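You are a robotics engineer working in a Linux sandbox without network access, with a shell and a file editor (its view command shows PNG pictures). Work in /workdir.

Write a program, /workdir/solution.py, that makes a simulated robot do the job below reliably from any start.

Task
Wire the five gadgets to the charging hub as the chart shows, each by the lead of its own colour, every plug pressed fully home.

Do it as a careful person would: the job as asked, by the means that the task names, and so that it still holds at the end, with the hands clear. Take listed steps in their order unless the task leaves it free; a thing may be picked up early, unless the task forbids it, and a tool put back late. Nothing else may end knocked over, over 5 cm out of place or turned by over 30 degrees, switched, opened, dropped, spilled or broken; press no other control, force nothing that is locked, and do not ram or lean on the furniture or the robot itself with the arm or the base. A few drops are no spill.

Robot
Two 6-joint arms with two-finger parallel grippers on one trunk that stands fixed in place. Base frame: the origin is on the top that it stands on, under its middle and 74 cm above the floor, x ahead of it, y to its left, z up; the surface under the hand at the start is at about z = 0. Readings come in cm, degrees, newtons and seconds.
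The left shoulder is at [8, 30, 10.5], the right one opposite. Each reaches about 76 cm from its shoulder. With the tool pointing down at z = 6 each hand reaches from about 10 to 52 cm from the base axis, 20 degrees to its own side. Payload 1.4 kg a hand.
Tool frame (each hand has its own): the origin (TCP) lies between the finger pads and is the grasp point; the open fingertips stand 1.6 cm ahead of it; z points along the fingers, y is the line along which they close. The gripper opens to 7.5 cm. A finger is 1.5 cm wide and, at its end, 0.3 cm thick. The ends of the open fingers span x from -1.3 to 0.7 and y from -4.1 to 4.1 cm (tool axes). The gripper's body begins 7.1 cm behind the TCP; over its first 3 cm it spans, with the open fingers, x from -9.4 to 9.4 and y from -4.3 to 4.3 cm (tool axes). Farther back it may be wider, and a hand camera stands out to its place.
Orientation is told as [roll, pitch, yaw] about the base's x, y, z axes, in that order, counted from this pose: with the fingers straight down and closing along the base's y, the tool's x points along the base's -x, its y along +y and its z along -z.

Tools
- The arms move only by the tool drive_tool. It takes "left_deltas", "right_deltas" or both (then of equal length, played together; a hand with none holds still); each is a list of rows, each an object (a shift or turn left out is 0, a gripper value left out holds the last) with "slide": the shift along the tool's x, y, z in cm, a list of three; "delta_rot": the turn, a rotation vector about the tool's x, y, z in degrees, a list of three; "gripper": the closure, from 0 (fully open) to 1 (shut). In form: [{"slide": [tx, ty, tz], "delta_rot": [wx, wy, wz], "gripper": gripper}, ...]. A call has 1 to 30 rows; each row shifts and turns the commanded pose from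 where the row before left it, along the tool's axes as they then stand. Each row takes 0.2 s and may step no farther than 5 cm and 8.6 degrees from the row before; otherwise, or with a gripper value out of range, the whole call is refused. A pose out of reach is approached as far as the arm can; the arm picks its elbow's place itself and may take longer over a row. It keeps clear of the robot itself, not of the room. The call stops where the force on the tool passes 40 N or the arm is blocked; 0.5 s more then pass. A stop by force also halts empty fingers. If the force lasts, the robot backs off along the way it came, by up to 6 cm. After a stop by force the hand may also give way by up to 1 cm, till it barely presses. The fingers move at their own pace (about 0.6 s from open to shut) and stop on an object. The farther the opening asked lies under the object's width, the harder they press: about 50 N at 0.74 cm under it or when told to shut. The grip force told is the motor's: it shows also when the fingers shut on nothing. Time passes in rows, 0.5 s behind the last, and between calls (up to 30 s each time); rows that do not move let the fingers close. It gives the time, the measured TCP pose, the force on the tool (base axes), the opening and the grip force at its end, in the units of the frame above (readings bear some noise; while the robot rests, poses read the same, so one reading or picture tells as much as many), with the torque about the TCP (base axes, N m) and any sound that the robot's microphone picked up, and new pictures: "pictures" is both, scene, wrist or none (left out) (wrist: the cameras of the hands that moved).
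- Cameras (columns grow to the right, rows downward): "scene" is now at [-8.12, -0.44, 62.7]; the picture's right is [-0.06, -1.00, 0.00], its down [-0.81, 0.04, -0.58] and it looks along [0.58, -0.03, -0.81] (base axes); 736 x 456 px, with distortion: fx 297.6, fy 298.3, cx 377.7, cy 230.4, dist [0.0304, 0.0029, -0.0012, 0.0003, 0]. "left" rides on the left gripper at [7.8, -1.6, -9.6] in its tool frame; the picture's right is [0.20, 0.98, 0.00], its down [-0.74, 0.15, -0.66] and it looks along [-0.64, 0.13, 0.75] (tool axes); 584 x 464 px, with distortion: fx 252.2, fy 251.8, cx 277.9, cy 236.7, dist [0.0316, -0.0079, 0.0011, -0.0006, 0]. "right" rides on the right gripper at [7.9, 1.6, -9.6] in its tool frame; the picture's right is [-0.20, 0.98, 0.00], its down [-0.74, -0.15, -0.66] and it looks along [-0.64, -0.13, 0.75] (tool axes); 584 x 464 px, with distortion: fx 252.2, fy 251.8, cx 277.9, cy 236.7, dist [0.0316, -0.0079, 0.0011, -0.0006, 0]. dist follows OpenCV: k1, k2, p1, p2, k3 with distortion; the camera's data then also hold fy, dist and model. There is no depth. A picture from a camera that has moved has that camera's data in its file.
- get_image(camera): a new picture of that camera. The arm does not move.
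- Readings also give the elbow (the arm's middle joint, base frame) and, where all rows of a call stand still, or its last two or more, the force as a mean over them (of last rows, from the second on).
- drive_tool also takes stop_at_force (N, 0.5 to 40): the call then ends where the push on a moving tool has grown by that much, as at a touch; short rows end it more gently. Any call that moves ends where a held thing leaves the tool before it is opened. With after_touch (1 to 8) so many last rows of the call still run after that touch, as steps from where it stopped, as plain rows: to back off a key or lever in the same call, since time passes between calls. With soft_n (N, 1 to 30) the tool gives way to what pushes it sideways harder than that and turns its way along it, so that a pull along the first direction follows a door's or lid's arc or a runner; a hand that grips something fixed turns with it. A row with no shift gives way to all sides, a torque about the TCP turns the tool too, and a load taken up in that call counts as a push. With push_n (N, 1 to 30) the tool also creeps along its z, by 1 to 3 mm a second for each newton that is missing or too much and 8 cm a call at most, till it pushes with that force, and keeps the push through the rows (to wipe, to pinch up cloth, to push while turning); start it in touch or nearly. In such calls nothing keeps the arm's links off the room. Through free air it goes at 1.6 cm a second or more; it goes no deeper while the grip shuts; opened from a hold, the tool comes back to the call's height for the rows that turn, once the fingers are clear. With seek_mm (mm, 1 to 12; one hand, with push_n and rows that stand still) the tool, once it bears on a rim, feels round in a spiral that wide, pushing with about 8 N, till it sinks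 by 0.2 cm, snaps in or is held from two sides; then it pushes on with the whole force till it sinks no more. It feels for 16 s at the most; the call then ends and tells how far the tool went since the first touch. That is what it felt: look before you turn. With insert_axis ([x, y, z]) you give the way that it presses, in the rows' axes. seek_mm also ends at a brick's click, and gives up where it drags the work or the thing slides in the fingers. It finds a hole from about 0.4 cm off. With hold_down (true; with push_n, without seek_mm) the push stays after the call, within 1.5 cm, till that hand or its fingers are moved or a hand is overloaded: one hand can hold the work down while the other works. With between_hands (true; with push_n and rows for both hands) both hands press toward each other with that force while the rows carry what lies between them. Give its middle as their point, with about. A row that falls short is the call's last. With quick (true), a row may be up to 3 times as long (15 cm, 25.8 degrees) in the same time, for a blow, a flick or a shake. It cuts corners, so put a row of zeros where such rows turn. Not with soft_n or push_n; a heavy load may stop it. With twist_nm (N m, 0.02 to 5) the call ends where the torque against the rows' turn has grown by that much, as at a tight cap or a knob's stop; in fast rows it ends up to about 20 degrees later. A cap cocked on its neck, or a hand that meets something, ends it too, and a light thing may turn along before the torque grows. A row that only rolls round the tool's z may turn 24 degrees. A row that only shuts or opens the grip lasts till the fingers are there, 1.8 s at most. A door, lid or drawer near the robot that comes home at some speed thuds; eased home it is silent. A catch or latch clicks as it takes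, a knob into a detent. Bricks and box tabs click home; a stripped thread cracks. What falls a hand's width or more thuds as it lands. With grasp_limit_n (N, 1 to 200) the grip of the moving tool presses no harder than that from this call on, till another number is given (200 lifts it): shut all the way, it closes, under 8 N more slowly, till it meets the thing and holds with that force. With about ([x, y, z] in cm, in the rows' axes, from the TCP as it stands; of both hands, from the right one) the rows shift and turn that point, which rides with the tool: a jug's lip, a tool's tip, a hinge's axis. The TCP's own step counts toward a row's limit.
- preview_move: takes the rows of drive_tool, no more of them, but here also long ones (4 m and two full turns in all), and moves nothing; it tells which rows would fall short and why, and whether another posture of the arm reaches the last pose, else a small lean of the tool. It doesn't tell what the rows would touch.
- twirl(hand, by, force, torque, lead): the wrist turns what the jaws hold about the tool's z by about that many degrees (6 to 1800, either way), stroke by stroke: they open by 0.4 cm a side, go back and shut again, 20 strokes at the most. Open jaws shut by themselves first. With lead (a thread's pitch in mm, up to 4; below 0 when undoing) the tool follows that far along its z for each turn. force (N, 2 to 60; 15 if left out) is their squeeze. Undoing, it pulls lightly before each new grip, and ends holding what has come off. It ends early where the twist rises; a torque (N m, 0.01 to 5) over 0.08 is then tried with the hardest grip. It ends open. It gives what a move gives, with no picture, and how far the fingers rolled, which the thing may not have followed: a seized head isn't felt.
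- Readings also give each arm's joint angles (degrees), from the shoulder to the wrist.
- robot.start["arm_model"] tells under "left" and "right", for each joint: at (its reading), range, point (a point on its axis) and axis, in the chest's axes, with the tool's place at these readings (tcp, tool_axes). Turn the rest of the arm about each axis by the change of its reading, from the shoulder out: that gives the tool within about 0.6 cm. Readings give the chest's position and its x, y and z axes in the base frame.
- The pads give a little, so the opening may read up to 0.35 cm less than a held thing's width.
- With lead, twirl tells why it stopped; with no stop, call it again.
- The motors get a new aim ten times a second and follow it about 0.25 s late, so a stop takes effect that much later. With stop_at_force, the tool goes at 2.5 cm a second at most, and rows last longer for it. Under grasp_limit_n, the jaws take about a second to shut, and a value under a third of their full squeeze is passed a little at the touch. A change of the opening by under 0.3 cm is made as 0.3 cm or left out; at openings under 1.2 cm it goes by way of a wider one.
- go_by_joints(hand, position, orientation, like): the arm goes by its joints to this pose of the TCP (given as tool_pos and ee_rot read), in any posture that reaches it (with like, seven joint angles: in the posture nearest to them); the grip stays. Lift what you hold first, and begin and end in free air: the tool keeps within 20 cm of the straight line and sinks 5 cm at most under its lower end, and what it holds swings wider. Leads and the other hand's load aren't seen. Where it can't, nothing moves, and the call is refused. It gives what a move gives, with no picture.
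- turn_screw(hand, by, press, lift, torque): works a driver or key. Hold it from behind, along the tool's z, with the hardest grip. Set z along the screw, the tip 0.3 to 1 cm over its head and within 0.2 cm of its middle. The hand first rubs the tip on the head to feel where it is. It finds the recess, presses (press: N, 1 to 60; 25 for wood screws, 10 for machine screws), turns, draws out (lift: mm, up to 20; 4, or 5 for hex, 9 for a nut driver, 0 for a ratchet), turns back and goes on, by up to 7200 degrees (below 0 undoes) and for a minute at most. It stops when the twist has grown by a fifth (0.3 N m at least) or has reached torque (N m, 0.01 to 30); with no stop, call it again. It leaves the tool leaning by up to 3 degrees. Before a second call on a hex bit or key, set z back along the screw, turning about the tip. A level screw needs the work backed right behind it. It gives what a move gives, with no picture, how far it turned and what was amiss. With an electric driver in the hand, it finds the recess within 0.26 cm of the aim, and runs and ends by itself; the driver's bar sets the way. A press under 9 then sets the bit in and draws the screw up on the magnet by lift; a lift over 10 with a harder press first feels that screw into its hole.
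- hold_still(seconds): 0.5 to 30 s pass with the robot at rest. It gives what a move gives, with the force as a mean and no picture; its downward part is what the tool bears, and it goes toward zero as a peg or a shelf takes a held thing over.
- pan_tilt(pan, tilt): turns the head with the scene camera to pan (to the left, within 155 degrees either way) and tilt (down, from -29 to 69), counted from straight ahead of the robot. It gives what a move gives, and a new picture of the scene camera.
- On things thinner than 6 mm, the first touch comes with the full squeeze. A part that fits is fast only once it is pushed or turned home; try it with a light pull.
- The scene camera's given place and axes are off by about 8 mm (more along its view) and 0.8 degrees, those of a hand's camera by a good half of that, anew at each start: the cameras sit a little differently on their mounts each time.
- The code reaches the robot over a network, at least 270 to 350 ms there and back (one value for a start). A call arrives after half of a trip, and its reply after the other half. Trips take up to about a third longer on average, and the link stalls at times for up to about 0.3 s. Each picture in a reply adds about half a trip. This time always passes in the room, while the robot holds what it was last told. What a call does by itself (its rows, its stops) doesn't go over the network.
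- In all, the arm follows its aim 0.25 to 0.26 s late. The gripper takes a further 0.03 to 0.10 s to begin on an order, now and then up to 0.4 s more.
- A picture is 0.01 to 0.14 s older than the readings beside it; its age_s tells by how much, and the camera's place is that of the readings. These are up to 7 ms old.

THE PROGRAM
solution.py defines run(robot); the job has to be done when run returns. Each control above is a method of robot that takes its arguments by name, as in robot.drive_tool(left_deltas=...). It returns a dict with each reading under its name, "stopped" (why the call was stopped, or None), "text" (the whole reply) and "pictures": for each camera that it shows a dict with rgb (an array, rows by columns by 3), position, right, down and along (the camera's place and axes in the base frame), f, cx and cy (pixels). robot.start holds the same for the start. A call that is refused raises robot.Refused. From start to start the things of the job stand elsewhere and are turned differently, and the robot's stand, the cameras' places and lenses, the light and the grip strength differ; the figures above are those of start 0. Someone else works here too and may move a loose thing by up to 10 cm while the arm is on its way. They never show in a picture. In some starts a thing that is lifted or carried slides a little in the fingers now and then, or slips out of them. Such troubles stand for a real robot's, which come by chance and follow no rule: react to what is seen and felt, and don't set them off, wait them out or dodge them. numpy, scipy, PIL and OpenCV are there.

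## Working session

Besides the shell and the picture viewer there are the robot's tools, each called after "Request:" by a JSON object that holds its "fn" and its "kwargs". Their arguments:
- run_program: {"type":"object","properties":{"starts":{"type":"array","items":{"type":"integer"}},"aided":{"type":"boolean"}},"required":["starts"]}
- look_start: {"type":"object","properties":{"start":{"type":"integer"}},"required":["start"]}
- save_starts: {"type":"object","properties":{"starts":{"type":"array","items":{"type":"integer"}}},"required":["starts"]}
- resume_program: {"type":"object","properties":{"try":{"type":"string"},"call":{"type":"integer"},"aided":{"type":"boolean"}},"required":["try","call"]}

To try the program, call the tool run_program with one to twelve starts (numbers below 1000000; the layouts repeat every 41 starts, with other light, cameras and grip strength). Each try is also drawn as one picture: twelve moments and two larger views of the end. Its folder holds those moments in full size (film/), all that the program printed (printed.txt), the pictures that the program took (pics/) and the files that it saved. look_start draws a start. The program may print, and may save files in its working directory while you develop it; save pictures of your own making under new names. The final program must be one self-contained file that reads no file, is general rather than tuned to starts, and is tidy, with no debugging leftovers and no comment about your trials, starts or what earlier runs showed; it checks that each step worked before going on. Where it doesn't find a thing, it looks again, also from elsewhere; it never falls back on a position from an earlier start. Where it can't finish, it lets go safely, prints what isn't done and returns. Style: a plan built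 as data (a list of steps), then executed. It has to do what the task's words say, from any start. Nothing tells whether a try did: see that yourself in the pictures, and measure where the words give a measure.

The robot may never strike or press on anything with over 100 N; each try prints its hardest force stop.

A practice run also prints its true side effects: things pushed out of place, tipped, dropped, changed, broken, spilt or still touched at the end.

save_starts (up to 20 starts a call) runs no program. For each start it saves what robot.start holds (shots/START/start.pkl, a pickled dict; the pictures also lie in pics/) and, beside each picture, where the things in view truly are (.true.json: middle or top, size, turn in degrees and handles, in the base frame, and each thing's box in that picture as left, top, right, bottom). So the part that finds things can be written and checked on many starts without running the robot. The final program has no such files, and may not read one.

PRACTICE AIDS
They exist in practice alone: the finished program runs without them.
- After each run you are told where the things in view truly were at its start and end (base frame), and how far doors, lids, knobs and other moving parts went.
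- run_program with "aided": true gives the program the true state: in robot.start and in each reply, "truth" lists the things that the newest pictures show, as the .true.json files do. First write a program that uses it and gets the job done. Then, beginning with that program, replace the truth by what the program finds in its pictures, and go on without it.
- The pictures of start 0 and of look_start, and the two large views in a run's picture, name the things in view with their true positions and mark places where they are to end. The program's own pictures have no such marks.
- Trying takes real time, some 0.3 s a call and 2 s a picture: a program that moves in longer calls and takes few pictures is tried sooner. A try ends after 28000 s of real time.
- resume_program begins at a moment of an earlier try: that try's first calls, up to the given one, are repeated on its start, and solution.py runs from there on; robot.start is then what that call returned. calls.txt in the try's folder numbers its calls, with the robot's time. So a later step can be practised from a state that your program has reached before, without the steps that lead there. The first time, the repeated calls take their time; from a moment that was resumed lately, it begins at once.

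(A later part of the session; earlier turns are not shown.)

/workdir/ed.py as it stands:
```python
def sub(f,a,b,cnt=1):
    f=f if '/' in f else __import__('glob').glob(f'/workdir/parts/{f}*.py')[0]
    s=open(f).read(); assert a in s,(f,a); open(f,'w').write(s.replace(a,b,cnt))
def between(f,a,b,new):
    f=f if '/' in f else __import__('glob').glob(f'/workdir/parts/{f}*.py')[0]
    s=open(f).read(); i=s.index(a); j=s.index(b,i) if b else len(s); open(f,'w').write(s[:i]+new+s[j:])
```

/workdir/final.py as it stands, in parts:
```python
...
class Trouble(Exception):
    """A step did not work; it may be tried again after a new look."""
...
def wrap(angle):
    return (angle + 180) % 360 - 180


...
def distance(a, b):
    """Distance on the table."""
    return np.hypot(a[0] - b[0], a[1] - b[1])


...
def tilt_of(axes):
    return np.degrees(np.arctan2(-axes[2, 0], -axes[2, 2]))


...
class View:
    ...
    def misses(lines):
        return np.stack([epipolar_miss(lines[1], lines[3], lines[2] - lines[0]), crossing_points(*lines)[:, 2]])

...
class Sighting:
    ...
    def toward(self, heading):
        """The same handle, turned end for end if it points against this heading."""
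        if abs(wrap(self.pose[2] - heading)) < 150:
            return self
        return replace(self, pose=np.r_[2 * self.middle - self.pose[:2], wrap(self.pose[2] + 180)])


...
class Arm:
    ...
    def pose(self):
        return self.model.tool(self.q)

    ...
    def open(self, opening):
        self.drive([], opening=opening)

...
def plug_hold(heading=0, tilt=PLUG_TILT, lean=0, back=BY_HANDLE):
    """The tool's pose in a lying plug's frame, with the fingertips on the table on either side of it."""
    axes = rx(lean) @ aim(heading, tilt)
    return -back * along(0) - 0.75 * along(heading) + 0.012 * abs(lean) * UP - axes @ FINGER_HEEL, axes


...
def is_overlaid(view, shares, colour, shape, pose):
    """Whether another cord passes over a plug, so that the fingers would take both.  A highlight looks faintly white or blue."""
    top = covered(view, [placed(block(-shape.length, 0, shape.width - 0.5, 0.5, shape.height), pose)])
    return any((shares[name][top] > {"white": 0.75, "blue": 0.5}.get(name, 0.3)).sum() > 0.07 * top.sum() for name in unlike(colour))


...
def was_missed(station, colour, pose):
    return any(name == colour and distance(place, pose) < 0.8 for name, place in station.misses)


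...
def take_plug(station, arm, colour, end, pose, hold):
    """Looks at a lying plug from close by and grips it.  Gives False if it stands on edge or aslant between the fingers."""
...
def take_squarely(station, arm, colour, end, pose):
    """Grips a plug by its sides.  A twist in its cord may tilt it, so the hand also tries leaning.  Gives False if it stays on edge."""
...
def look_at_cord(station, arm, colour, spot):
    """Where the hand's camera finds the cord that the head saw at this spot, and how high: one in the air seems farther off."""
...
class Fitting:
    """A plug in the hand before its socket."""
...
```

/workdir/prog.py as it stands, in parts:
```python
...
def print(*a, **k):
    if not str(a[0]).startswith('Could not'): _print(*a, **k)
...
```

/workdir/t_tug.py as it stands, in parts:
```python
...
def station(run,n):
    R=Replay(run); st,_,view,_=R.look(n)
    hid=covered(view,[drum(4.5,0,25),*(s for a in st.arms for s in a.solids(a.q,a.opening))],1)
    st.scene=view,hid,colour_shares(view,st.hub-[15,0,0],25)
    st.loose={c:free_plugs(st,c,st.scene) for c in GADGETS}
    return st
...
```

```bash
cd /workdir && cat parts/p8b_plugs.py parts/p9_run.py
```

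```text
# ---------------------------------------------------------------- plugging in

FIRM_TILT = 55  # a flatter hand presses harder for the same load on the wrist
FEEL = 2.5
WRIST_LAG = 27.0  # the robot takes an arm for blocked when a joint lags much more than this
SEARCH = ((0, 0), (0, 0), (0, -0.3), (0, 0.3), (0.3, 0), (-0.3, 0), (0, -0.6), (0, 0.6), (0, 0))


class Fitting:
    """A plug in the hand before its socket."""

    def __init__(self, station, arm, colour, end, tilt):
        self.station, self.arm, self.colour = station, arm, colour
        self.shape = plug_shape(colour, end)
        self.body, self.pose, self.socket = station.socket(colour, end)
        self.heading = self.pose[2]
        self.held = held_as_planned(self.shape, tilt)
        self.bias = np.zeros(2)  # by how much the tip comes to rest beside its aim
        self.snaps_before = station.snaps

    @property
    def plug(self):
        position, axes = self.arm.pose
        return position + axes @ self.held[0], axes @ self.held[1]

    @property
    def tip(self):
        """Where the metal tip is from the socket's mouth: inward, to the left and up."""
        place, axes = self.plug
        return (place + self.shape.tip * axes[:, 0] - self.socket) @ rz(self.heading)

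    @property
    def snapped(self):
        return self.station.snaps > self.snaps_before

    @property
    def gives_way(self):
        """Whether the tip has gone deeper than the socket is, so that the gadget must be sliding."""
        return self.tip[0] > self.shape.tip + 1.2

    @property
    def lookout(self):
        return self.tool(self.shape.tip - STAND_OFF, (0, LOOK_RISE))

    def tool(self, depth, offset=(0, 0)):
        return facing(self.socket, self.heading, self.held, self.shape.tip - depth, *offset)

    def command(self, depth, offset, force):
        """The joint command that puts the tip there and pushes straight inward with this force."""
        q = self.arm.model.joints(*self.tool(depth, offset - self.bias))
        if q is None:
            raise Trouble(f"the {self.arm.hand} arm cannot reach the socket")
        return q + self.arm.middle_lead + self.arm.model.lead_for_force(q, force * along(self.heading), self.held[0])

    def check_grip(self):
        if abs(self.arm.opening + 0.1 - self.shape.width) > 0.25:
            raise Trouble(f"the {self.colour} plug has slipped")

    def allow_for_droop(self, droop):
        """Takes it that the tip hangs so much lower than the handle's rear, as far as a flatter hand can make up for it."""
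        place, axes = self.held
        pitch = np.clip(np.degrees(droop / (self.shape.length + self.shape.tip)), 0, max(FIRM_TILT - tilt_of(axes.T), 0))
        self.held = place + self.shape.length * axes @ (ry(pitch)[:, 0] - along(0)), axes @ ry(pitch)

    def see_plug(self):
        """Finds the handle's rear between the fingers.  If it is high, the cord had lifted it while the nose lay on the table."""
        self.check_grip()
        view, _ = self.arm.look()
        shift, fit = find_held(view, colour_shares(view, self.socket - [10, 0, 0], 12), self.colour, self.shape, self.plug)
        if fit > 0.35:
            self.held = self.held[0] + self.held[1][:, 1:] @ shift, self.held[1]
            self.allow_for_droop(shift[1] - 0.3)

    def see_socket(self, within):
        """Corrects the socket's place by the lettering round it; False if that is not seen so near its supposed place."""
        view, hidden = self.arm.look()
        place, axes = self.plug
        plugs = [place + block(-3.6, 0, self.shape.width, -0.6, 0.6) @ axes.T, *plugs_in(self.station)]
        shift, fit = find_face(view, hidden | covered(view, plugs, 1), self.body, self.pose)
        note("face", shift, round(float(fit), 2), self.tip)  #DEV
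        if fit < 0.45 or np.hypot(*shift[1:]) > within:
            return False
        self.pose, self.socket = self.pose + shift * [1, 1, 0], self.socket + shift * [1, 1, 0]
        self.socket[2] = SOCKET_HEIGHT + shift[2]
        return True

    def touch(self):
        """Sets the tip on the face just above the socket, which tells how deep the plug sits in the fingers."""
        self.arm.move(*self.tool(-1.5), step=1.5, look=True)
        self.see_socket(0.5)
        self.arm.move(*self.tool(-0.4, (0, 0.45)), step=0.8)
        self.arm.drive([self.command(0, np.array([0, 0.45]), FEEL)], step=0.5)
        for _ in range(3):
            if self.arm.exerted(along(self.heading), self.held[0]) > 0.6 * FEEL:
                break
            self.arm.drive([self.command(self.tip[0] + 0.2, np.array([0, 0.45]), FEEL)], step=0.5)
        self.arm.drive([self.command(self.tip[0], np.array([0, 0.55]), FEEL)], step=0.5, look=True)
        self.see_socket(0.4)
        note("touch", self.tip, self.arm.force)  #DEV
        if abs(self.tip[0]) > 1.3:
            raise Trouble(f"the {self.colour} plug does not meet the {self.body.name} where it should")
        self.held = self.held[0] - self.tip[0] * self.held[1][:, 0], self.held[1]

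    def find_mouth(self):
        """Rubs the tip over the face in shrinking circles till it sinks in or no longer follows the circles' centre."""
        last_aim, last_tip = np.zeros(2), np.full(2, np.inf)
        for centre in np.array(SEARCH, float):
            circles = [centre + radius * along(60 * k)[:2] for k, radius in enumerate(np.linspace(0.9, 0.25, 24))]
            self.arm.drive([self.command(0, offset, FEEL) for offset in (*circles, centre)], step=0)
            note("spiral", centre, self.bias, self.tip, self.arm.force)  #DEV
            caught = distance(centre - self.bias, last_aim) > 0.25 and distance(self.tip[1:], last_tip) < 0.08
            if self.tip[0] > 0.1 or caught:
                return
            last_aim, last_tip = centre - self.bias, self.tip[1:]
            self.bias += 0.8 * (self.tip[1:] - centre)

    def straighten(self, leeway):
        """A tip that enters the mouth only with the handle held high droops: the hand turns about it till the plug is level."""
        if self.tip[2] > leeway + 0.15:
            self.allow_for_droop(self.tip[2] - leeway)
            self.arm.drive([self.command(self.tip[0], self.tip[1:], FEEL)], step=0.6)
            note("straightened", tilt_of(self.held[1].T), self.tip)  #DEV

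    def press(self):
        """Presses harder and harder, with a wiggle against jamming, till the plug snaps home."""
        per_newton = abs(self.arm.model.lead_for_force(self.arm.q, along(self.heading), self.held[0])).max()
        hardest = min((WRIST_LAG - 1) / per_newton, 28)
        centre, last = 0.5 * self.tip[1:], FEEL
        for force in (11, 17, hardest, hardest):
            depth = self.tip[0] + 0.02 * (force - last) + 0.1
            self.arm.drive([self.command(depth, centre + 0.5 * along(60 * k)[:2], min(last + 1.5 * k, force))
                            for k in range(12)] + [self.command(depth, centre, force)], step=0)
            note("press", round(force, 1), self.tip, self.arm.force, self.snapped)  #DEV
            last = force
            if self.snapped or self.gives_way:
                break
        self.arm.drive([self.command(self.tip[0] - 0.025 * last, centre, FEEL)], step=2.0)
        note("eased", self.tip, self.arm.force)  #DEV

    def regrip(self, tilt):
        """Takes a plug that sticks in its socket anew, with more of the fingers on it."""
        depth, offset = self.tip[0], self.tip[1:]
        self.arm.drive([self.command(depth, offset + self.bias, 0)], opening=self.shape.width + 0.8, still=2)
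        axes = aim(0, tilt)
        self.held = (np.array([1.75, 0, 0.9]) + axes @ FINGER_HEEL) @ axes, axes.T
        self.arm.settle(*self.tool(depth, offset), within=0.12, step=1.0)
        self.arm.shut()
        self.check_grip()

    def seat(self):
        """Presses the plug home.  One that sticks is taken anew: steeply if it has to be levelled, else with a flatter hand."""
        self.straighten(0.2)
        self.press()
        for _ in range(2):
            if self.snapped or self.gives_way or self.tip[0] < 0.2:
                break
            self.regrip(PLUG_TILT if self.tip[2] > 0.25 else FIRM_TILT)
            self.straighten(-0.15)
            self.press()

    def withdraw(self):
        """Wiggles the plug out and backs off.  Gives False if it stays stuck."""
        for force in (-8, -14, -20) if self.tip[0] > 0.2 else (0,):
            centre, depth = self.tip[1:], self.tip[0]
            self.arm.drive([self.command(depth - 0.1 * k, centre + 0.4 * along(60 * k)[:2], force * k / 8) for k in range(1, 9)], step=0)
            note("pulled", force, self.tip, self.arm.force)  #DEV
            if self.tip[0] < -0.5 or not force:
                self.arm.move(*self.tool(-STAND_OFF), step=1.5)
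                return True
        return False

    def release(self):
        self.arm.drive([self.command(self.tip[0], self.tip[1:] + self.bias, 0)], opening=self.shape.width + 1.2, still=3)
        position, axes = self.arm.pose
        lifted = position + 3 * UP - 0.5 * along(self.heading), axes
        self.arm.follow(self.arm.straight(lifted) + self.arm.straight((position + 7 * UP - 4 * along(self.heading), axes), lifted),
                        step=1.5)


def insert(station, arm, colour, end):
    backward, _, downward = arm.pose[1][2]
    fitting = Fitting(station, arm, colour, end, np.degrees(np.arctan2(abs(backward), -downward)))
    carry_plug(station, arm, fitting.lookout)
    if not fitting.see_socket(1.4):
        raise Trouble(f"the {fitting.body.name} is no longer where it was")
    arm.move(*viewpoint(arm, fitting.socket, fitting.heading, fitting.held), step=2.0, look=True)
    fitting.see_plug()
    with contextlib.suppress(Trouble):
        fitting.touch()
        fitting.find_mouth()
        fitting.seat()
    if not fitting.snapped:
        if fitting.withdraw():
            raise Trouble(f"the {colour} plug does not go into the {fitting.body.name}")
        station.stuck.append((colour, end))
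    station.plugged.append((colour, end))
    fitting.release()


def press_again(station, arm, colour, end):
    """Takes a plug in its socket once more and presses it.  If it is not there, it has to be plugged in anew."""
    fitting = Fitting(station, arm, colour, end, PLUG_TILT)
    arm.travel(arm.model.joints(*fitting.lookout), station.room(), opening=fitting.shape.width + 1.2, look=True)
    if not fitting.see_socket(1.4):
        raise Trouble(f"the {fitting.body.name} is no longer where it was")
    for rise in (2.5, -0.3):
        arm.settle(*fitting.tool(fitting.shape.tip - 0.4, (0, rise)), within=0.12, step=1.5)
    if fitting.tip[2] > 0.5:
        raise Trouble("something holds the hand up")
    fitting.held = fitting.held[0] + 0.3 * fitting.held[1][:, 2], fitting.held[1]
    arm.shut()
    note("AGAIN", colour, end, arm.opening)  #DEV
    if arm.opening < 0.8:
        station.plugged.remove((colour, end))
    else:
        with contextlib.suppress(Trouble):
            fitting.press()
    fitting.release()


def is_blocked(station, colour, end, pose):
    return pose is None or was_missed(station, colour, pose) or lies_under(station, colour, end, pose)


def make_handy(station, colour, end, pose):
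    """Shifts a plug toward where it can be taken from behind, by the gentlest means at hand.  Gives False if there is none."""
    if is_blocked(station, colour, end, pose):
        return tug(station, colour, end)
    return (relay(station, colour, end, pose, (0, 9, -9))
            or abs(pose[2]) > 100 and relay(station, colour, end, pose, (0, 9, -9), part_way=True)
            or tug(station, colour, end) or relay(station, colour, end, pose, (17, -17)))


def make_ready(station, colour, end):
    """Looks round and, if this socket is out of place or out of reach, stands its gadget or all of them against the rail."""
    survey_plugs(station)
    for colours in ([colour], GADGETS):
        slot = slots(station)[colour]
        moved = astray(station, {colour: slot}) and not stands_at(station, colour, slot, 1.5 if end == "gadget" else 12)
        if moved or not arms_for_socket(station, colour, end):
            with contextlib.suppress(Trouble):
                stand_gadgets(station, colours)
            station.let_go()
            survey_plugs(station)


def connect(station, colour, end):
    """Plugs one end of a lead into its socket; if need be, the plug is first laid where it can be taken from behind."""
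    lay_outs = 0 if is_begun(station, colour) or is_arched(station, colour) else 2
    for _ in range(6):
        make_ready(station, colour, end)
        pose, arms = station.loose[colour].get(end), arms_for_socket(station, colour, end)
        if not arms:
            raise Trouble(f"no arm gets at the {end}'s socket for the {colour} lead")
        arms = [arm for arm in arms if pose is not None and can_take(arm, pose, plug_hold(), station.room(floor=-5), 4)]
        handy = arms and not is_blocked(station, colour, end, pose)
        if pose is not None and lay_outs: note("STATE", colour, pose, bool(handy), round(float(crowding(station, colour, pose, BY_HANDLE, 2.0)), 2), would_kink(station, colour, end, pose), is_crossed(station, colour), station.loose[colour].get(other_end(end)))  #DEV
        if lay_outs and lay_out(station, colour, end, disorder(station, colour, end, handy)):
            lay_outs -= 1
            continue
        if not handy and make_handy(station, colour, end, pose):
            continue
        if not arms:
            raise Trouble(f"no hand can get at the {colour} plug for the {end}")
        note("TAKE", colour, end, pose, arms[0].hand)  #DEV
        if take_squarely(station, arms[0], colour, end, pose):
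            return insert(station, arms[0], colour, end)
        station.on_top = None
        station.on_edge.append((colour, pose))
        plan = plan_relay(station, colour, end, pose, [(arms[0], plug_hold())], stretch=True)
        if lay_outs or not plan:
            station.misses.append((colour, pose))
            station.let_go()
        else:
            note("STRETCH", plan[3])  #DEV
            station.on_edge.append((colour, plan[-1]))
            lay_down(station, colour, end, *plan)
    raise Trouble(f"the {colour} plug does not lie as it should")


def stand_unplugged(station):
    stand_gadgets(station, [colour for colour in GADGETS if (colour, "gadget") not in set(station.plugged) - set(station.stuck)])


def connect_arched(station):
    """Plugs in the leads that arch over a gadget as they lie.  Once it is down, the arch would roll the plug onto its edge."""
    for colour in GADGETS:
        if not is_begun(station, colour) and is_arched(station, colour):
            stand_gadgets(station, [colour])
            connect(station, colour, "gadget")


def check_plugs(station):
    """Feels for the plugs whose sockets look empty and, while a snap is missing, for the others: first for those that stuck."""
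    survey_plugs(station)
    for plug in sorted(station.plugged[::-1], key=lambda plug: plug not in station.stuck):
        for arm in arms_for_socket(station, *plug)[:1 + (plug in station.stuck)]:
            if plug in station.plugged and (is_empty(station, *plug) or not station.all_home):
                try:
                    press_again(station, arm, *plug)
                except Trouble:
                    station.let_go()
                survey_plugs(station)
    if not station.all_home:
        raise Trouble("a plug has not been heard to snap home")


# ---------------------------------------------------------------- the plan

@dataclass(frozen=True)
class Step:
    title: str
    action: object
    arguments: tuple = ()


PREPARATION = [Step("fold the arms out of the way", Station.fold_arms),
               Step("find the hub", Station.find_hub),
               Step("read the chart", Station.read_chart),
               Step("calibrate the arms", Station.calibrate),
               Step("find the gadgets and the leads", survey_plugs)]
TIDYING = [Step("draw the leads off the gadgets", free_leads),
           Step("plug in the leads that arch over a gadget", connect_arched),
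           Step("stand the gadgets against the rail", stand_unplugged)]
CLOSING = [Step("check that every plug is home", check_plugs),
           Step("take the hands clear", survey_plugs)]
ROUNDS = 3
TRIES = 4


def wiring_plan(station):
    """The plugging steps that are still to do: first for a lead that is begun, then for those nearest to the sockets.

    The gadget's plug lies on the sockets' side of its hairpin.  Taking it first opens the hairpin; the other would flip it over.
    """
    def rank(colour):
        return not is_begun(station, colour), -max((pose[0] for pose in station.loose[colour].values()), default=0)

    return [Step(f"plug the {colour} lead into {target}", connect, (colour, end)) for colour in sorted(GADGETS, key=rank)
            for end, target in (("gadget", f"the {GADGETS[colour].name}"), ("hub", f"port {station.ports[colour]}"))
            if (colour, end) not in station.plugged]


def works(station, step):
    """Runs a step.  After trouble the hands let go and it is tried again."""
    for _ in range(TRIES):
        try:
            note("STEP", step.title)  #DEV
            step.action(station, *step.arguments)
            return True
        except Trouble as trouble:
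            print(f"Could not {step.title}: {trouble}.")
            note("TROUBLE", trouble)  #DEV
            station.let_go()
    return False


def wire(station):
    """Runs the wiring plan, which is put in order anew after every step, and again for what is left.  Gives what stays undone."""
    for _ in range(ROUNDS):
        put_off = []
        for step in TIDYING:
            works(station, step)
        while plan := [step for step in wiring_plan(station) if step not in put_off]:
            if works(station, plan[0]):
                put_off = [step for step in put_off if step.arguments[0] != plan[0].arguments[0]]
            else:
                put_off.append(plan[0])
        undone = [step for step in CLOSING if not works(station, step)] + wiring_plan(station)
        if not undone:
            break
    return undone


def run(robot):
    station = Station(robot)
    if all(works(station, step) for step in PREPARATION):
        undone = [step.title for step in wire(station)]
    else:
        undone = ["wire the gadgets"]
    print("Not done: " + "; ".join(undone) if undone else "All five gadgets are wired to the hub.")
```

```bash
cd /workdir && sed -n 268,475p parts/p8a_leads.py
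```

```text
    if is_overlaid(view, shares, colour, shape, [*same, pose][0]) and not was_missed(station, colour, pose):
        station.misses.append((colour, pose))
        raise Trouble(f"another cord lies over the {colour} plug")
    if same:  # the hand's slanting view is sure across its line of sight; along it, the head's steep one is better
        sight_line = along(bearing(middle - view.position))
        return same[0] - 0.75 * np.clip((same[0] - pose) @ sight_line, -0.8, 0.8) * sight_line
    if found and not station.second_look:
        station.second_look = colour, middle, min(found, key=lambda sighting: distance(sighting.middle, middle)).pose
        raise Trouble(f"the {colour} plug lies otherwise than it seemed")
    handle = covered(view, [placed(plug_solids(shape)[0], pose)]) & ~hidden
    note("  colour there", handle.sum(), shares[colour][handle].mean() if handle.any() else None)  #DEV
    if handle.sum() > 50 and shares[colour][handle].mean() < 0.2:
        raise Trouble(f"the {colour} plug is no longer where it was")
    return pose


def was_missed(station, colour, pose):
    return any(name == colour and distance(place, pose) < 0.8 for name, place in station.misses)


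def pinch(arm, pose, hold, width, grip=0.0):
    """Feels for the table with the fingertips on either side of something so wide and closes them."""
    arm.settle(*tool_at(pose, hold, 1.6), within=0.12, step=2.0)
    if arm.pose[0][2] > tool_at(pose, hold, 2.4)[0][2]:
        raise Trouble("something holds the hand up")
    for depth in (0.35, 0.7, 1.05):
        arm.move(*tool_at(pose, hold, -depth), push=(0 * UP, FINGER_HEEL), step=0.7)
        if arm.pose[0][2] > tool_at(pose, hold, 0.27 - depth)[0][2]:
            break
    if abs(hold[1][2, 1]) > 0.05:  # a leaning hand stands on one finger and has to sink as it closes
        arm.move(*tool_at(pose, hold, -depth - 0.25), push=(0 * UP, FINGER_HEEL), opening=width + 0.4, still=3)
    arm.station.second_look = None
    note("down", arm.pose[0] - tool_at(pose, hold)[0], arm.force)  #DEV
    arm.shut(grip)
    note("width", arm.opening, width)  #DEV


def take_plug(station, arm, colour, end, pose, hold):
    """Looks at a lying plug from close by and grips it.  Gives False if it stands on edge or aslant between the fingers."""
    shape, other = plug_shape(colour, end), other_end(end)
    arm.travel(arm.model.joints(*tool_at(pose, hold, HOVER)), station.room(), opening=shape.width + 1.5, look=True)
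    seen = look_closely(station, arm, colour, shape, pose)
    station.misses.append((colour, pose))
    pinch(arm, seen, hold, shape.width)
    misfit = {name: arm.opening + 0.1 - plug_shape(colour, name).width for name in ENDS}
    if abs(misfit[other]) < 0.12 and (colour, other) not in station.plugged:
        station.misses.pop()
        station.identified[colour] = other, pose
        raise Trouble(f"this is the {colour} plug for the {other}")
    if arm.opening < 0.6 or misfit[end] > 0.27:
        raise Trouble(f"the fingers have not closed on the {colour} plug alone")
    station.misses.pop()
    return -0.2 < misfit[end] < 0.09


def take_squarely(station, arm, colour, end, pose):
    """Grips a plug by its sides.  A twist in its cord may tilt it, so the hand also tries leaning.  Gives False if it stays on edge."""
    holds = [plug_hold(), *(hold for hold in (plug_hold(lean=30), plug_hold(lean=-30)) if can_take(arm, pose, hold, station.room(floor=-5), 4))]
    for hold in holds:
        if take_plug(station, arm, colour, end, pose, hold):
            return True
        if hold is not holds[-1]:
            arm.open(plug_shape(colour, end).width + 1.5)
            arm.move(*tool_at(pose, hold, HOVER), step=2.0)
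    return False


def look_at_cord(station, arm, colour, spot):
    """Where the hand's camera finds the cord that the head saw at this spot, and how high: one in the air seems farther off."""
    view, hidden = arm.look()
    cord = np.where(hidden, np.float32(0.3), ramp(colour_shares(view, spot, 14)[colour], 0.1, 0.6))
    seemed = np.r_[spot[:2], 0.2]
    toward_head = (station.scene[0].position - seemed) / station.scene[0].position[2]
    heights, asides, slants = np.array(list(itertools.product(np.arange(0, 6, 0.2), np.arange(-1, 1.05, 0.1), (0, 0.2, -0.2)))).T
    places = seemed + np.outer(heights, toward_head) + np.outer(asides, along(spot[2] + 90))
    ways = along(spot[2]) + np.outer(slants, along(spot[2] + 90))
    shown = view.sample(places[:, None] + np.linspace(-0.8, 0.8, 9)[:, None] * ways[:, None], cord).mean(1)
    best = np.argmax(shown - 0.05 * heights - 0.2 * abs(asides))
    note("cord", places[best] - seemed, round(asides[best], 2), slants[best], round(float(shown[best]), 2), round(float(shown[30:33].max()), 2))  #DEV
    return np.r_[places[best, :2], spot[2]], heights[best]


def take_cord(station, arm, colour, spot, hold):
    arm.travel(arm.model.joints(*tool_at(spot, hold, HOVER)), station.room(), opening=CORD_OPENING, look=True)
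    station.misses.append((colour, spot))
    seen, height = look_at_cord(station, arm, colour, spot)
    hold = hold[0] + (height > 2) * (height - 0.4) * UP, hold[1]
    pinch(arm, seen, hold, 0.4, CORD_GRIP)
    arm.move(*tool_at(seen, hold, 1.0), step=1.0)
    note("cord held", arm.opening, station.reply[arm.hand + "_gripper_force"])  #DEV
    if not arm.squeezes or arm.opening > 0.5:
        raise Trouble(f"the fingers have not closed on the {colour} cord alone")
    station.misses.pop()


def is_free(station, colour, spot):
    return crowding(station, colour, spot, 0, 0.6) < CROWDED and not was_missed(station, colour, spot)


def grips(station, pose, back, leans=(0,), tilts=(PLUG_TILT, 20, 0)):
    """The arms and holds with which a plug or a cord can be taken, the handiest first."""
    room = station.room(grow=0.4, floor=-5)
    for lean, tilt, heading, arm in itertools.product(leans, tilts, (0, 180), station.arms):
        hold = plug_hold(heading, tilt, lean, back)
        if can_take(arm, pose, hold, room, 3):
            yield arm, hold


def set_down(arm, pose, hold, opening):
    arm.move(*tool_at(pose, hold, 0.2), step=1.0)
    arm.open(opening)
    arm.move(*tool_at(pose, hold, HOVER), step=2.0)


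def carry_plug(station, arm, goal):
    position, axes = arm.pose
    lifted = position + max(CARRY + 1.7 - position[2], 0) * UP, axes
    path = arm.level_route(lifted, goal, station.room(), arm.opening, (0, 4))
    if path is None:
        raise Trouble(f"the {arm.hand} arm has no low way for the plug")
    arm.follow((arm.straight(lifted) or []) + path, step=2.5, look=True)


# ---------------------------------------------------------------- laying a whole lead out anew
# A lead is a springy hairpin.  Lifted by its bend it comes free of the others and hangs in its own shape.

# How far the bend has gone back and how high it is while a lead is laid, in lengths of the hairpin.
LAYING = ((0, 1.12), (0.35, 0.88), (0.7, 0.52), (0.92, 0.12), (1, 0.03))
HAIRPIN_GAP = 4.4
# Where a lead may be lifted, in cm from its bend toward the hub's plug.  In each further group it is likelier to twist.
BEND_SPOTS = (0.2, 1, -0.5, 1.8), (2.6, -1.2, -2), (3.4, -3, 4.2, -4, 5, -5)


def riding(pose, frame, goals):
    """Where a pose gets to if it rides along with a frame that goes to these poses."""
    x, y, _ = (pose - frame) @ rz(frame[2])
    cosine, sine = np.cos(np.radians(goals[..., 2])), np.sin(np.radians(goals[..., 2]))
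    return goals + np.stack([x * cosine - y * sine, x * sine + y * cosine, 0 * sine + pose[2] - frame[2]], -1)


def on_course(course, lengths):
    return np.array([np.interp(lengths, np.arange(len(course)), column) for column in course.T]).T


def apex(course, near):
    """How far along its course a bend is midway between its two strands."""
    before, after = on_course(course, near - np.array([3, 4.5, 7])), on_course(course, near + np.array([3, 4.5, 7]))
    middles, lengths = (before + after) / 2, near + np.arange(-2, 2, 0.1)
    return lengths[abs((on_course(course, lengths) - middles[1]) @ along(bearing(middles[2] - middles[0]) + 90)).argmin()]


def hairpin(station, colour, offsets):
    """The free spots so far from a lead's bend, the poses of its plugs when it is at ease, and the frame between these."""
    course, shown = trace_lead(station, colour)
    plugs = station.loose[colour]
    turning = (course[6:, 2] - course[:-6, 2]) * shown[3:-3]
    off_middle = abs(np.arange(len(turning)) - len(turning) // 2) * len(plugs) / 2
    k = np.argmax(abs(turning) - 6 * off_middle ** 2)
    if abs(turning[k]) < 50:
        return [], None, None
    length = apex(course, k + 3)
    bend = on_course(course, length) + [0, 0, 90 * np.sign(turning[k])]
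    if len(plugs) < 2 or abs(distance(*plugs.values()) - HAIRPIN_GAP) > 1.2 or abs(wrap(np.subtract(*plugs.values())[2])) > 25:
        plugs = {end: bend + rz(bend[2]) @ [GADGETS[colour].cord / 2 + 2, side * HAIRPIN_GAP / 2, 0] for end, side in zip(ENDS, (1, -1))}
    middle = np.mean(list(plugs.values()), 0)
    spots = [np.r_[on_course(course, n)[:2], on_course(course, n + np.arange(-1, 2))[:, 2].mean()]
             for n in np.add(length, offsets) if 0 < n < len(shown) - 1 and shown[round(n)]]
    return [spot for spot in spots if is_free(station, colour, spot)], plugs, np.r_[middle[:2], bearing(middle - bend)]


def way_to_socket(station, colour, end, poses):
    """How far forward, and how far outward from its other strand, a plug has to go from these poses to its socket."""
    x, y = (station.socket(colour, end)[2][:2] - [STAND_OFF, 0] - poses[..., :2]).T
    cosine, sine = np.cos(np.radians(poses[..., 2])), np.sin(np.radians(poses[..., 2]))
    return x * cosine + y * sine, (y * cosine - x * sine) * (1 if end == "hub" else -1)


def would_kink(station, colour, end, pose):
    """Whether the first plug of a lead would be pushed back along its own cord or drawn across the other strand."""
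    forward, outward = way_to_socket(station, colour, end, pose)
    return outward < (7 if -forward > 0.45 * GADGETS[colour].cord else -5)


def in_the_lane(station, colour, end, poses):
    """How far the second plug lies in the way of the first one's cord, which would come to lie over it."""
    x, y = abs(station.socket(colour, end)[2] - poses).T[:2]
    return np.maximum(9 - y, 0) * ramp(x, 18, 12)


def disorder(station, colour, end, handy):
    """How badly a loose lead lies for being plugged in with this end first, from 0 to 3."""
    plugs = station.loose[colour]
    kinks = end in plugs and would_kink(station, colour, end, plugs[end])
    if not handy or len(plugs) < len(ENDS) or any(crowding(station, colour, pose, BY_HANDLE, 2.0) > CROWDED for pose in plugs.values()):
        return 2 + kinks
    second, as_found = plugs[other_end(end)], station.on_top != colour
    if as_found and (kinks or not any(grips(station, second, BY_HANDLE))):
        return 2 + kinks
    return int(in_the_lane(station, colour, end, second) > 5 or as_found and is_crossed(station, colour))


def hanging_path(arm, hold, stops):
    """The joint path of a hand that holds a cord, through stops (x, y, heading, height).  Up high it may lean outward."""
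    path = []
    for a, b in zip(stops, stops[1:]):
        for stop in np.linspace(a, b, int(np.linalg.norm((b - a) / [2, 2, 6, 2])) + 2)[1:]:
            position, axes = tool_at(stop, hold, stop[3])
            spot = stop[[0, 1, 3]]
```

```bash
cd /workdir && diff -r parts_049 parts | head -300; cat res.sh; cat build.py
```

```text
diff -r parts_049/p6_station.py parts/p6_station.py
24c24
<         self.on_edge = []  # (colour, place) where the twist in a lead has stood its plug on edge
---
>         self.on_edge = []  # (colour, place) where a plug that stands on edge has been tried
diff -r parts_049/p7_gadgets.py parts/p7_gadgets.py
242c242
< def stand_gadgets(station, colours=tuple(GADGETS)):
---
> def stand_gadgets(station, colours):
diff -r parts_049/p8a_leads.py parts/p8a_leads.py
249a250,255
> def is_overlaid(view, shares, colour, shape, pose):
>     """Whether another cord passes over a plug, so that the fingers would take both.  A highlight looks faintly white or blue."""
>     top = covered(view, [placed(block(-shape.length, 0, shape.width - 0.5, 0.5, shape.height), pose)])
>     return any((shares[name][top] > {"white": 0.75, "blue": 0.5}.get(name, 0.3)).sum() > 0.07 * top.sum() for name in unlike(colour))
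> 
> 
259,265c265,273
<     found = [sighting.toward(pose[2]) for sighting in found if all(distance(sighting.pose, place) > 1.5 for place in twins)
<              and sighting.quality > (0.3 if distance(sighting.middle, middle) < 1.5 else 0.7)]
<     for sighting in found:
<         if distance(sighting.middle, middle) < 1.5 and abs(wrap(sighting.pose[2] - pose[2])) < 25:
<             # The hand's slanting view is sure across its line of sight; along it, the head's steep one is better.
<             sight_line = along(bearing(middle - view.position))
<             return sighting.pose - 0.75 * np.clip((sighting.pose - pose) @ sight_line, -0.8, 0.8) * sight_line
---
>     found = [s if s.quality > 0.9 and not station.second_look else s.toward(pose[2]) for s in found
>              if all(distance(s.pose, place) > 1.5 for place in twins) and s.quality > (0.3 if distance(s.middle, middle) < 1.5 else 0.7)]
>     same = [s.pose for s in found if distance(s.middle, middle) < 1.5 and abs(wrap(s.pose[2] - pose[2])) < 25]
>     if is_overlaid(view, shares, colour, shape, [*same, pose][0]) and not was_missed(station, colour, pose):
>         station.misses.append((colour, pose))
>         raise Trouble(f"another cord lies over the {colour} plug")
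>     if same:  # the hand's slanting view is sure across its line of sight; along it, the head's steep one is better
>         sight_line = along(bearing(middle - view.position))
>         return same[0] - 0.75 * np.clip((same[0] - pose) @ sight_line, -0.8, 0.8) * sight_line
298c306
<     """Looks at a lying plug from close by and grips it.  Gives False if it stands on edge between the fingers."""
---
>     """Looks at a lying plug from close by and grips it.  Gives False if it stands on edge or aslant between the fingers."""
309c317
<     if arm.opening < 0.6 or misfit[end] > 0.2:
---
>     if arm.opening < 0.6 or misfit[end] > 0.27:
312c320,332
<     return misfit[end] > -0.2
---
>     return -0.2 < misfit[end] < 0.09
> 
> 
> def take_squarely(station, arm, colour, end, pose):
>     """Grips a plug by its sides.  A twist in its cord may tilt it, so the hand also tries leaning.  Gives False if it stays on edge."""
>     holds = [plug_hold(), *(hold for hold in (plug_hold(lean=30), plug_hold(lean=-30)) if can_take(arm, pose, hold, station.room(floor=-5), 4))]
>     for hold in holds:
>         if take_plug(station, arm, colour, end, pose, hold):
>             return True
>         if hold is not holds[-1]:
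>             arm.open(plug_shape(colour, end).width + 1.5)
>             arm.move(*tool_at(pose, hold, HOVER), step=2.0)
>     return False
377c397,398
< ON_THE_BEND, BY_THE_BEND = (0, 1, -1, 2, -2), (3, -3, 4, -4, 5, -5)  # cm along the cord
---
> # Where a lead may be lifted, in cm from its bend toward the hub's plug.  In each further group it is likelier to twist.
> BEND_SPOTS = (0.2, 1, -0.5, 1.8), (2.6, -1.2, -2), (3.4, -3, 4.2, -4, 5, -5)
386a408,418
> def on_course(course, lengths):
>     return np.array([np.interp(lengths, np.arange(len(course)), column) for column in course.T]).T
> 
> 
> def apex(course, near):
>     """How far along its course a bend is midway between its two strands."""
>     before, after = on_course(course, near - np.array([3, 4.5, 7])), on_course(course, near + np.array([3, 4.5, 7]))
>     middles, lengths = (before + after) / 2, near + np.arange(-2, 2, 0.1)
>     return lengths[abs((on_course(course, lengths) - middles[1]) @ along(bearing(middles[2] - middles[0]) + 90)).argmin()]
> 
> 
396c428,429
<     bend = np.r_[course[k + 3, :2], wrap(course[k + 3, 2] + 90 * np.sign(turning[k]))]
---
>     length = apex(course, k + 3)
>     bend = on_course(course, length) + [0, 0, 90 * np.sign(turning[k])]
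400c433,434
<     spots = [np.r_[course[n, :2], course[n - 1:n + 2, 2].mean()] for n in np.add(k + 3, offsets) if 0 < n < len(shown) and shown[n]]
---
>     spots = [np.r_[on_course(course, n)[:2], on_course(course, n + np.arange(-1, 2))[:, 2].mean()]
>              for n in np.add(length, offsets) if 0 < n < len(shown) - 1 and shown[round(n)]]
423,424c457,458
< def lies_well(station, colour, end):
<     """Whether a loose lead can be plugged in as it lies, with this end first."""
---
> def disorder(station, colour, end, handy):
>     """How badly a loose lead lies for being plugged in with this end first, from 0 to 3."""
426,430c460,466
<     if len(plugs) < len(ENDS) or any(crowding(station, colour, pose, BY_HANDLE, 2.0) > CROWDED for pose in plugs.values()):
<         return False
<     second = plugs[other_end(end)]
<     return in_the_lane(station, colour, end, second) < 5 and (station.on_top == colour or (
<         any(grips(station, second, BY_HANDLE)) and not would_kink(station, colour, end, plugs[end]) and not is_crossed(station, colour)))
---
>     kinks = end in plugs and would_kink(station, colour, end, plugs[end])
>     if not handy or len(plugs) < len(ENDS) or any(crowding(station, colour, pose, BY_HANDLE, 2.0) > CROWDED for pose in plugs.values()):
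>         return 2 + kinks
>     second, as_found = plugs[other_end(end)], station.on_top != colour
>     if as_found and (kinks or not any(grips(station, second, BY_HANDLE))):
>         return 2 + kinks
>     return int(in_the_lane(station, colour, end, second) > 5 or as_found and is_crossed(station, colour))
502c538
< def lay_out(station, colour, end):
---
> def lay_out(station, colour, end, need):
504,506c540
<     plan = plan_lay_out(station, colour, end, ON_THE_BEND)
<     if not plan and end in station.loose[colour] and would_kink(station, colour, end, station.loose[colour][end]):
<         plan = plan_lay_out(station, colour, end, BY_THE_BEND)
---
>     plan = next(filter(None, (plan_lay_out(station, colour, end, offsets) for offsets in BEND_SPOTS[:need])), None)
545c579
<     order = np.argsort(cost)[:1500]
---
>     order = np.argsort(cost + 100 * stretch * (abs(strains) > 80))[:1500]
586c620,621
<         slack = max(0.95 * GADGETS[colour].cord - distance(spot, pose), distance(spot, anchor))
---
>         surely_loose = distance(spot, pose) < 11  # farther on, the course may have jumped to the other strand
>         slack = max(surely_loose * (0.95 * GADGETS[colour].cord - distance(spot, pose)), distance(spot, anchor) + 0.5)
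diff -r parts_049/p8b_plugs.py parts/p8b_plugs.py
183c183,184
<     fitting = Fitting(station, arm, colour, end, tilt_of(arm.pose[1]))
---
>     backward, _, downward = arm.pose[1][2]
>     fitting = Fitting(station, arm, colour, end, np.degrees(np.arctan2(abs(backward), -downward)))
240c241
<         moved = astray(station, {colour: slot}) and not stands_at(station, colour, slot, 1.5)
---
>         moved = astray(station, {colour: slot}) and not stands_at(station, colour, slot, 1.5 if end == "gadget" else 12)
259c260
<         if lay_outs and not (handy and lies_well(station, colour, end)) and lay_out(station, colour, end):
---
>         if lay_outs and lay_out(station, colour, end, disorder(station, colour, end, handy)):
267c268
<         if take_plug(station, arms[0], colour, end, pose, plug_hold()):
---
>         if take_squarely(station, arms[0], colour, end, pose):
276a278
>             station.on_edge.append((colour, plan[-1]))
278a281,284
> 
> 
> def stand_unplugged(station):
>     stand_gadgets(station, [colour for colour in GADGETS if (colour, "gadget") not in set(station.plugged) - set(station.stuck)])
diff -r parts_049/p9_run.py parts/p9_run.py
19c19
<            Step("stand the gadgets against the rail", stand_gadgets)]
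---
>            Step("stand the gadgets against the rail", stand_unplugged)]
#!/bin/bash
# res.sh run call [code]: solution.py that goes on from a saved state
cat > /workdir/x.py <<EOT
def run(robot):
    station = resumed(robot, '/workdir/runs/$1/state$2.pkl')
    ${3:-survey_plugs(station); print(wire(station))}
EOT
cd /workdir && python3 build.py x.py && python3 -c "import prog"
import glob,sys,re
src=''.join(open(f).read() for f in sorted(glob.glob('/workdir/parts/p*.py')))
clean=''.join(l for l in src.splitlines(True) if not l.rstrip().endswith('#DEV'))
open('/workdir/final.py','w').write(clean.rstrip()+'\n')
dev=src+'\n'+open('/workdir/devhead.py').read()
open('/workdir/prog.py','w').write(dev)
if len(sys.argv)>1:
    extra=open(sys.argv[1]).read() if sys.argv[1].endswith('.py') else ''
    open('/workdir/solution.py','w').write(clean.rstrip()+'\n' if sys.argv[1]=='final' else dev+'\n'+extra+'\n_run=run\ndef run(robot):\n    try: _run(Recorder(robot))\n    except Exception as e:\n        import traceback; note(traceback.format_exc()); print("CRASH", repr(e)[:150])\n')
```

```bash
cd /workdir && cat > e1.py <<'EOF'
from ed import *
between('p8a', 'def take_squarely(', 'def look_at_cord(', '')
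sub('p8b', 'if take_squarely(station, arms[0], colour, end, pose):', 'if take_plug(station, arms[0], colour, end, pose, plug_hold()):')
sub('p8b', '''    backward, _, downward = arm.pose[1][2]
    fitting = Fitting(station, arm, colour, end, np.degrees(np.arctan2(abs(backward), -downward)))
''', '''    fitting = Fitting(station, arm, colour, end, tilt_of(arm.pose[1]))
''')
sub('p8a', '''    order = np.argsort(cost + 100 * stretch * (abs(strains) > 80))[:1500]
''', '''    order = [k for k in np.argsort(cost)[:1500] if not stretch or abs(strains[k]) < 80]
''')
sub('p8a', '''    found = [s if s.quality > 0.9 and not station.second_look else s.toward(pose[2]) for s in found
''', '''    found = [s if s.quality > 0.9 else s.toward(pose[2]) for s in found
''')
sub('p8a', '''    same = [s.pose for s in found if distance(s.middle, middle) < 1.5 and abs(wrap(s.pose[2] - pose[2])) < 25]
    if is_overlaid(view, shares, colour, shape, [*same, pose][0]) and not was_missed(station, colour, pose):
        station.misses.append((colour, pose))
        raise Trouble(f"another cord lies over the {colour} plug")
''', '''    same, opposite = ([s.pose for s in found if distance(s.middle, middle) < 1.5 and abs(wrap(s.pose[2] - heading)) < 25]
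                      for heading in (pose[2], pose[2] + 180))
    two_tailed = station.second_look and opposite and not same
    if (two_tailed or is_overlaid(view, shares, colour, shape, [*same, pose][0])) and not was_missed(station, colour, pose):
        station.misses.append((colour, pose))
        raise Trouble(f"a cord lies over or against the {colour} plug")
''')
EOF
cat ed.py; python3 e1.py && python3 build.py dev && python3 -c "import prog"; ls runs | tail -20; ls runs/049_start355 | head; grep -h -B0 " width " runs/04[19]_*/log.txt 2>/dev/null | head -3
```

```text
def sub(f,a,b,cnt=1):
    f=f if '/' in f else __import__('glob').glob(f'/workdir/parts/{f}*.py')[0]
    s=open(f).read(); assert a in s,(f,a); open(f,'w').write(s.replace(a,b,cnt))
def between(f,a,b,new):
    f=f if '/' in f else __import__('glob').glob(f'/workdir/parts/{f}*.py')[0]
    s=open(f).read(); i=s.index(a); j=s.index(b,i) if b else len(s); open(f,'w').write(s[:i]+new+s[j:])
045_start314
046_start314
047_start314
048_start314
049_start330
049_start331
049_start332
049_start334
049_start343
049_start345
049_start355
049_start357
049_start358
049_start363
049_start364
049_start367
050_start355
051_start355
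052_start355
053_start355
calls.pkl
calls.txt
calls00056.pkl
calls00236.pkl
calls00424.pkl
calls00620.pkl
calls00698.pkl
film
film.png
log.txt
gadget width 6.48 [ 0.02 -0.06 -0.26]
--
gadget width 6.48 [-0.07 -0.05 -0.13]
```

```bash
cd /workdir && cat > t_w.py <<'EOF'
import glob,re,collections
c=collections.Counter()
for f in sorted(glob.glob('runs/0[34][0-9]_start*/log.txt')):
    if f[5:8] not in('030','032','041','049'): continue
    for l in open(f):
        m=re.match(r'width ([\d.]+) ([\d.]+)',l)
        if m and float(m[2])>0.5:
            d=round(float(m[1])+0.1-float(m[2]),2); c[round(d/0.02)*2]+=1
            if d>0.06 or d<-0.12: print(f[5:-8],l.strip(),d)
print(sorted(c.items()))
EOF
python3 t_w.py | tail -50
```

```text
030_start183 width 1.12 1.8 -0.58
030_start184 width 1.5 1.4 0.2
030_start186 width 1.73 1.2 0.63
030_start192 width 1.93 1.8 0.23
030_start192 width 0.92 1.8 -0.78
030_start192 width 1.71 1.2 0.61
030_start194 width 0.0 1.2 -1.1
030_start197 width 0.0 1.2 -1.1
030_start197 width 1.69 1.4 0.39
030_start200 width 0.0 1.8 -1.7
032_start228 width 0.92 1.8 -0.78
032_start237 width 1.52 1.4 0.22
032_start237 width 0.0 1.8 -1.7
032_start263 width 0.19 1.2 -0.91
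041_start291 width 0.0 1.8 -1.7
041_start291 width 1.06 1.8 -0.64
041_start302 width 1.78 1.8 0.08
041_start314 width 0.93 1.8 -0.77
041_start314 width 0.93 1.8 -0.77
041_start314 width 0.93 1.8 -0.77
041_start314 width 0.9 1.8 -0.8
041_start314 width 0.9 1.8 -0.8
041_start314 width 0.9 1.8 -0.8
041_start314 width 0.9 1.8 -0.8
041_start314 width 0.93 1.8 -0.77
041_start314 width 0.93 1.8 -0.77
041_start314 width 0.0 1.8 -1.7
041_start314 width 0.0 1.8 -1.7
041_start314 width 0.93 1.8 -0.77
041_start314 width 0.9 1.8 -0.8
041_start314 width 0.9 1.8 -0.8
041_start314 width 0.93 1.8 -0.77
041_start314 width 0.0 1.8 -1.7
049_start331 width 0.92 1.2 -0.18
049_start331 width 0.92 1.8 -0.78
049_start334 width 0.26 1.2 -0.84
049_start343 width 1.7 1.2 0.6
049_start345 width 1.68 1.4 0.38
049_start355 width 0.9 1.4 -0.4
049_start355 width 1.92 1.8 0.22
049_start355 width 0.9 1.8 -0.8
049_start355 width 0.92 1.8 -0.78
049_start355 width 0.9 1.8 -0.8
049_start355 width 0.9 1.8 -0.8
049_start358 width 1.72 1.2 0.62
[(-170, 6), (-110, 2), (-92, 1), (-84, 1), (-80, 9), (-78, 4), (-76, 7), (-64, 1), (-58, 1), (-40, 1), (-18, 1), (-12, 1), (-6, 1), (-4, 30), (-2, 27), (0, 326), (2, 89), (4, 44), (8, 1), (20, 1), (22, 2), (24, 1), (38, 1), (40, 1), (60, 2), (62, 1), (64, 1)]
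```

```bash
cd /workdir && python3 - <<'EOF'
from ed import *
sub('p8a','return -0.2 < misfit[end] < 0.09','return -0.14 < misfit[end] < 0.1')
import glob,collections
d=collections.defaultdict(list)
for f in sorted(glob.glob('runs/0*_start*')):
    r,s=f[5:].split('_start')
    if r in('030','032','041','049'): d[int(s)%41].append(r)
for k in range(41): print(k,d[k],end='; ')
EOF
python3 build.py dev && python3 -c "import prog"
```

```text
0 []; 1 ['032']; 2 ['041', '049']; 3 ['032', '049']; 4 ['041', '049']; 5 ['041']; 6 ['032', '049']; 7 ['041']; 8 []; 9 []; 10 []; 11 []; 12 ['032']; 13 ['041']; 14 []; 15 ['041', '049']; 16 ['030', '032']; 17 ['030', '032', '049']; 18 []; 19 ['030', '032']; 20 ['030']; 21 ['030']; 22 ['030']; 23 ['032']; 24 []; 25 ['030']; 26 ['041']; 27 ['041', '049']; 28 ['030']; 29 ['049']; 30 ['030', '032', '049']; 31 []; 32 ['032', '041']; 33 ['030']; 34 []; 35 ['032', '041', '049']; 36 ['030', '049']; 37 ['030']; 38 []; 39 ['041', '049']; 40 ['032']; 
```

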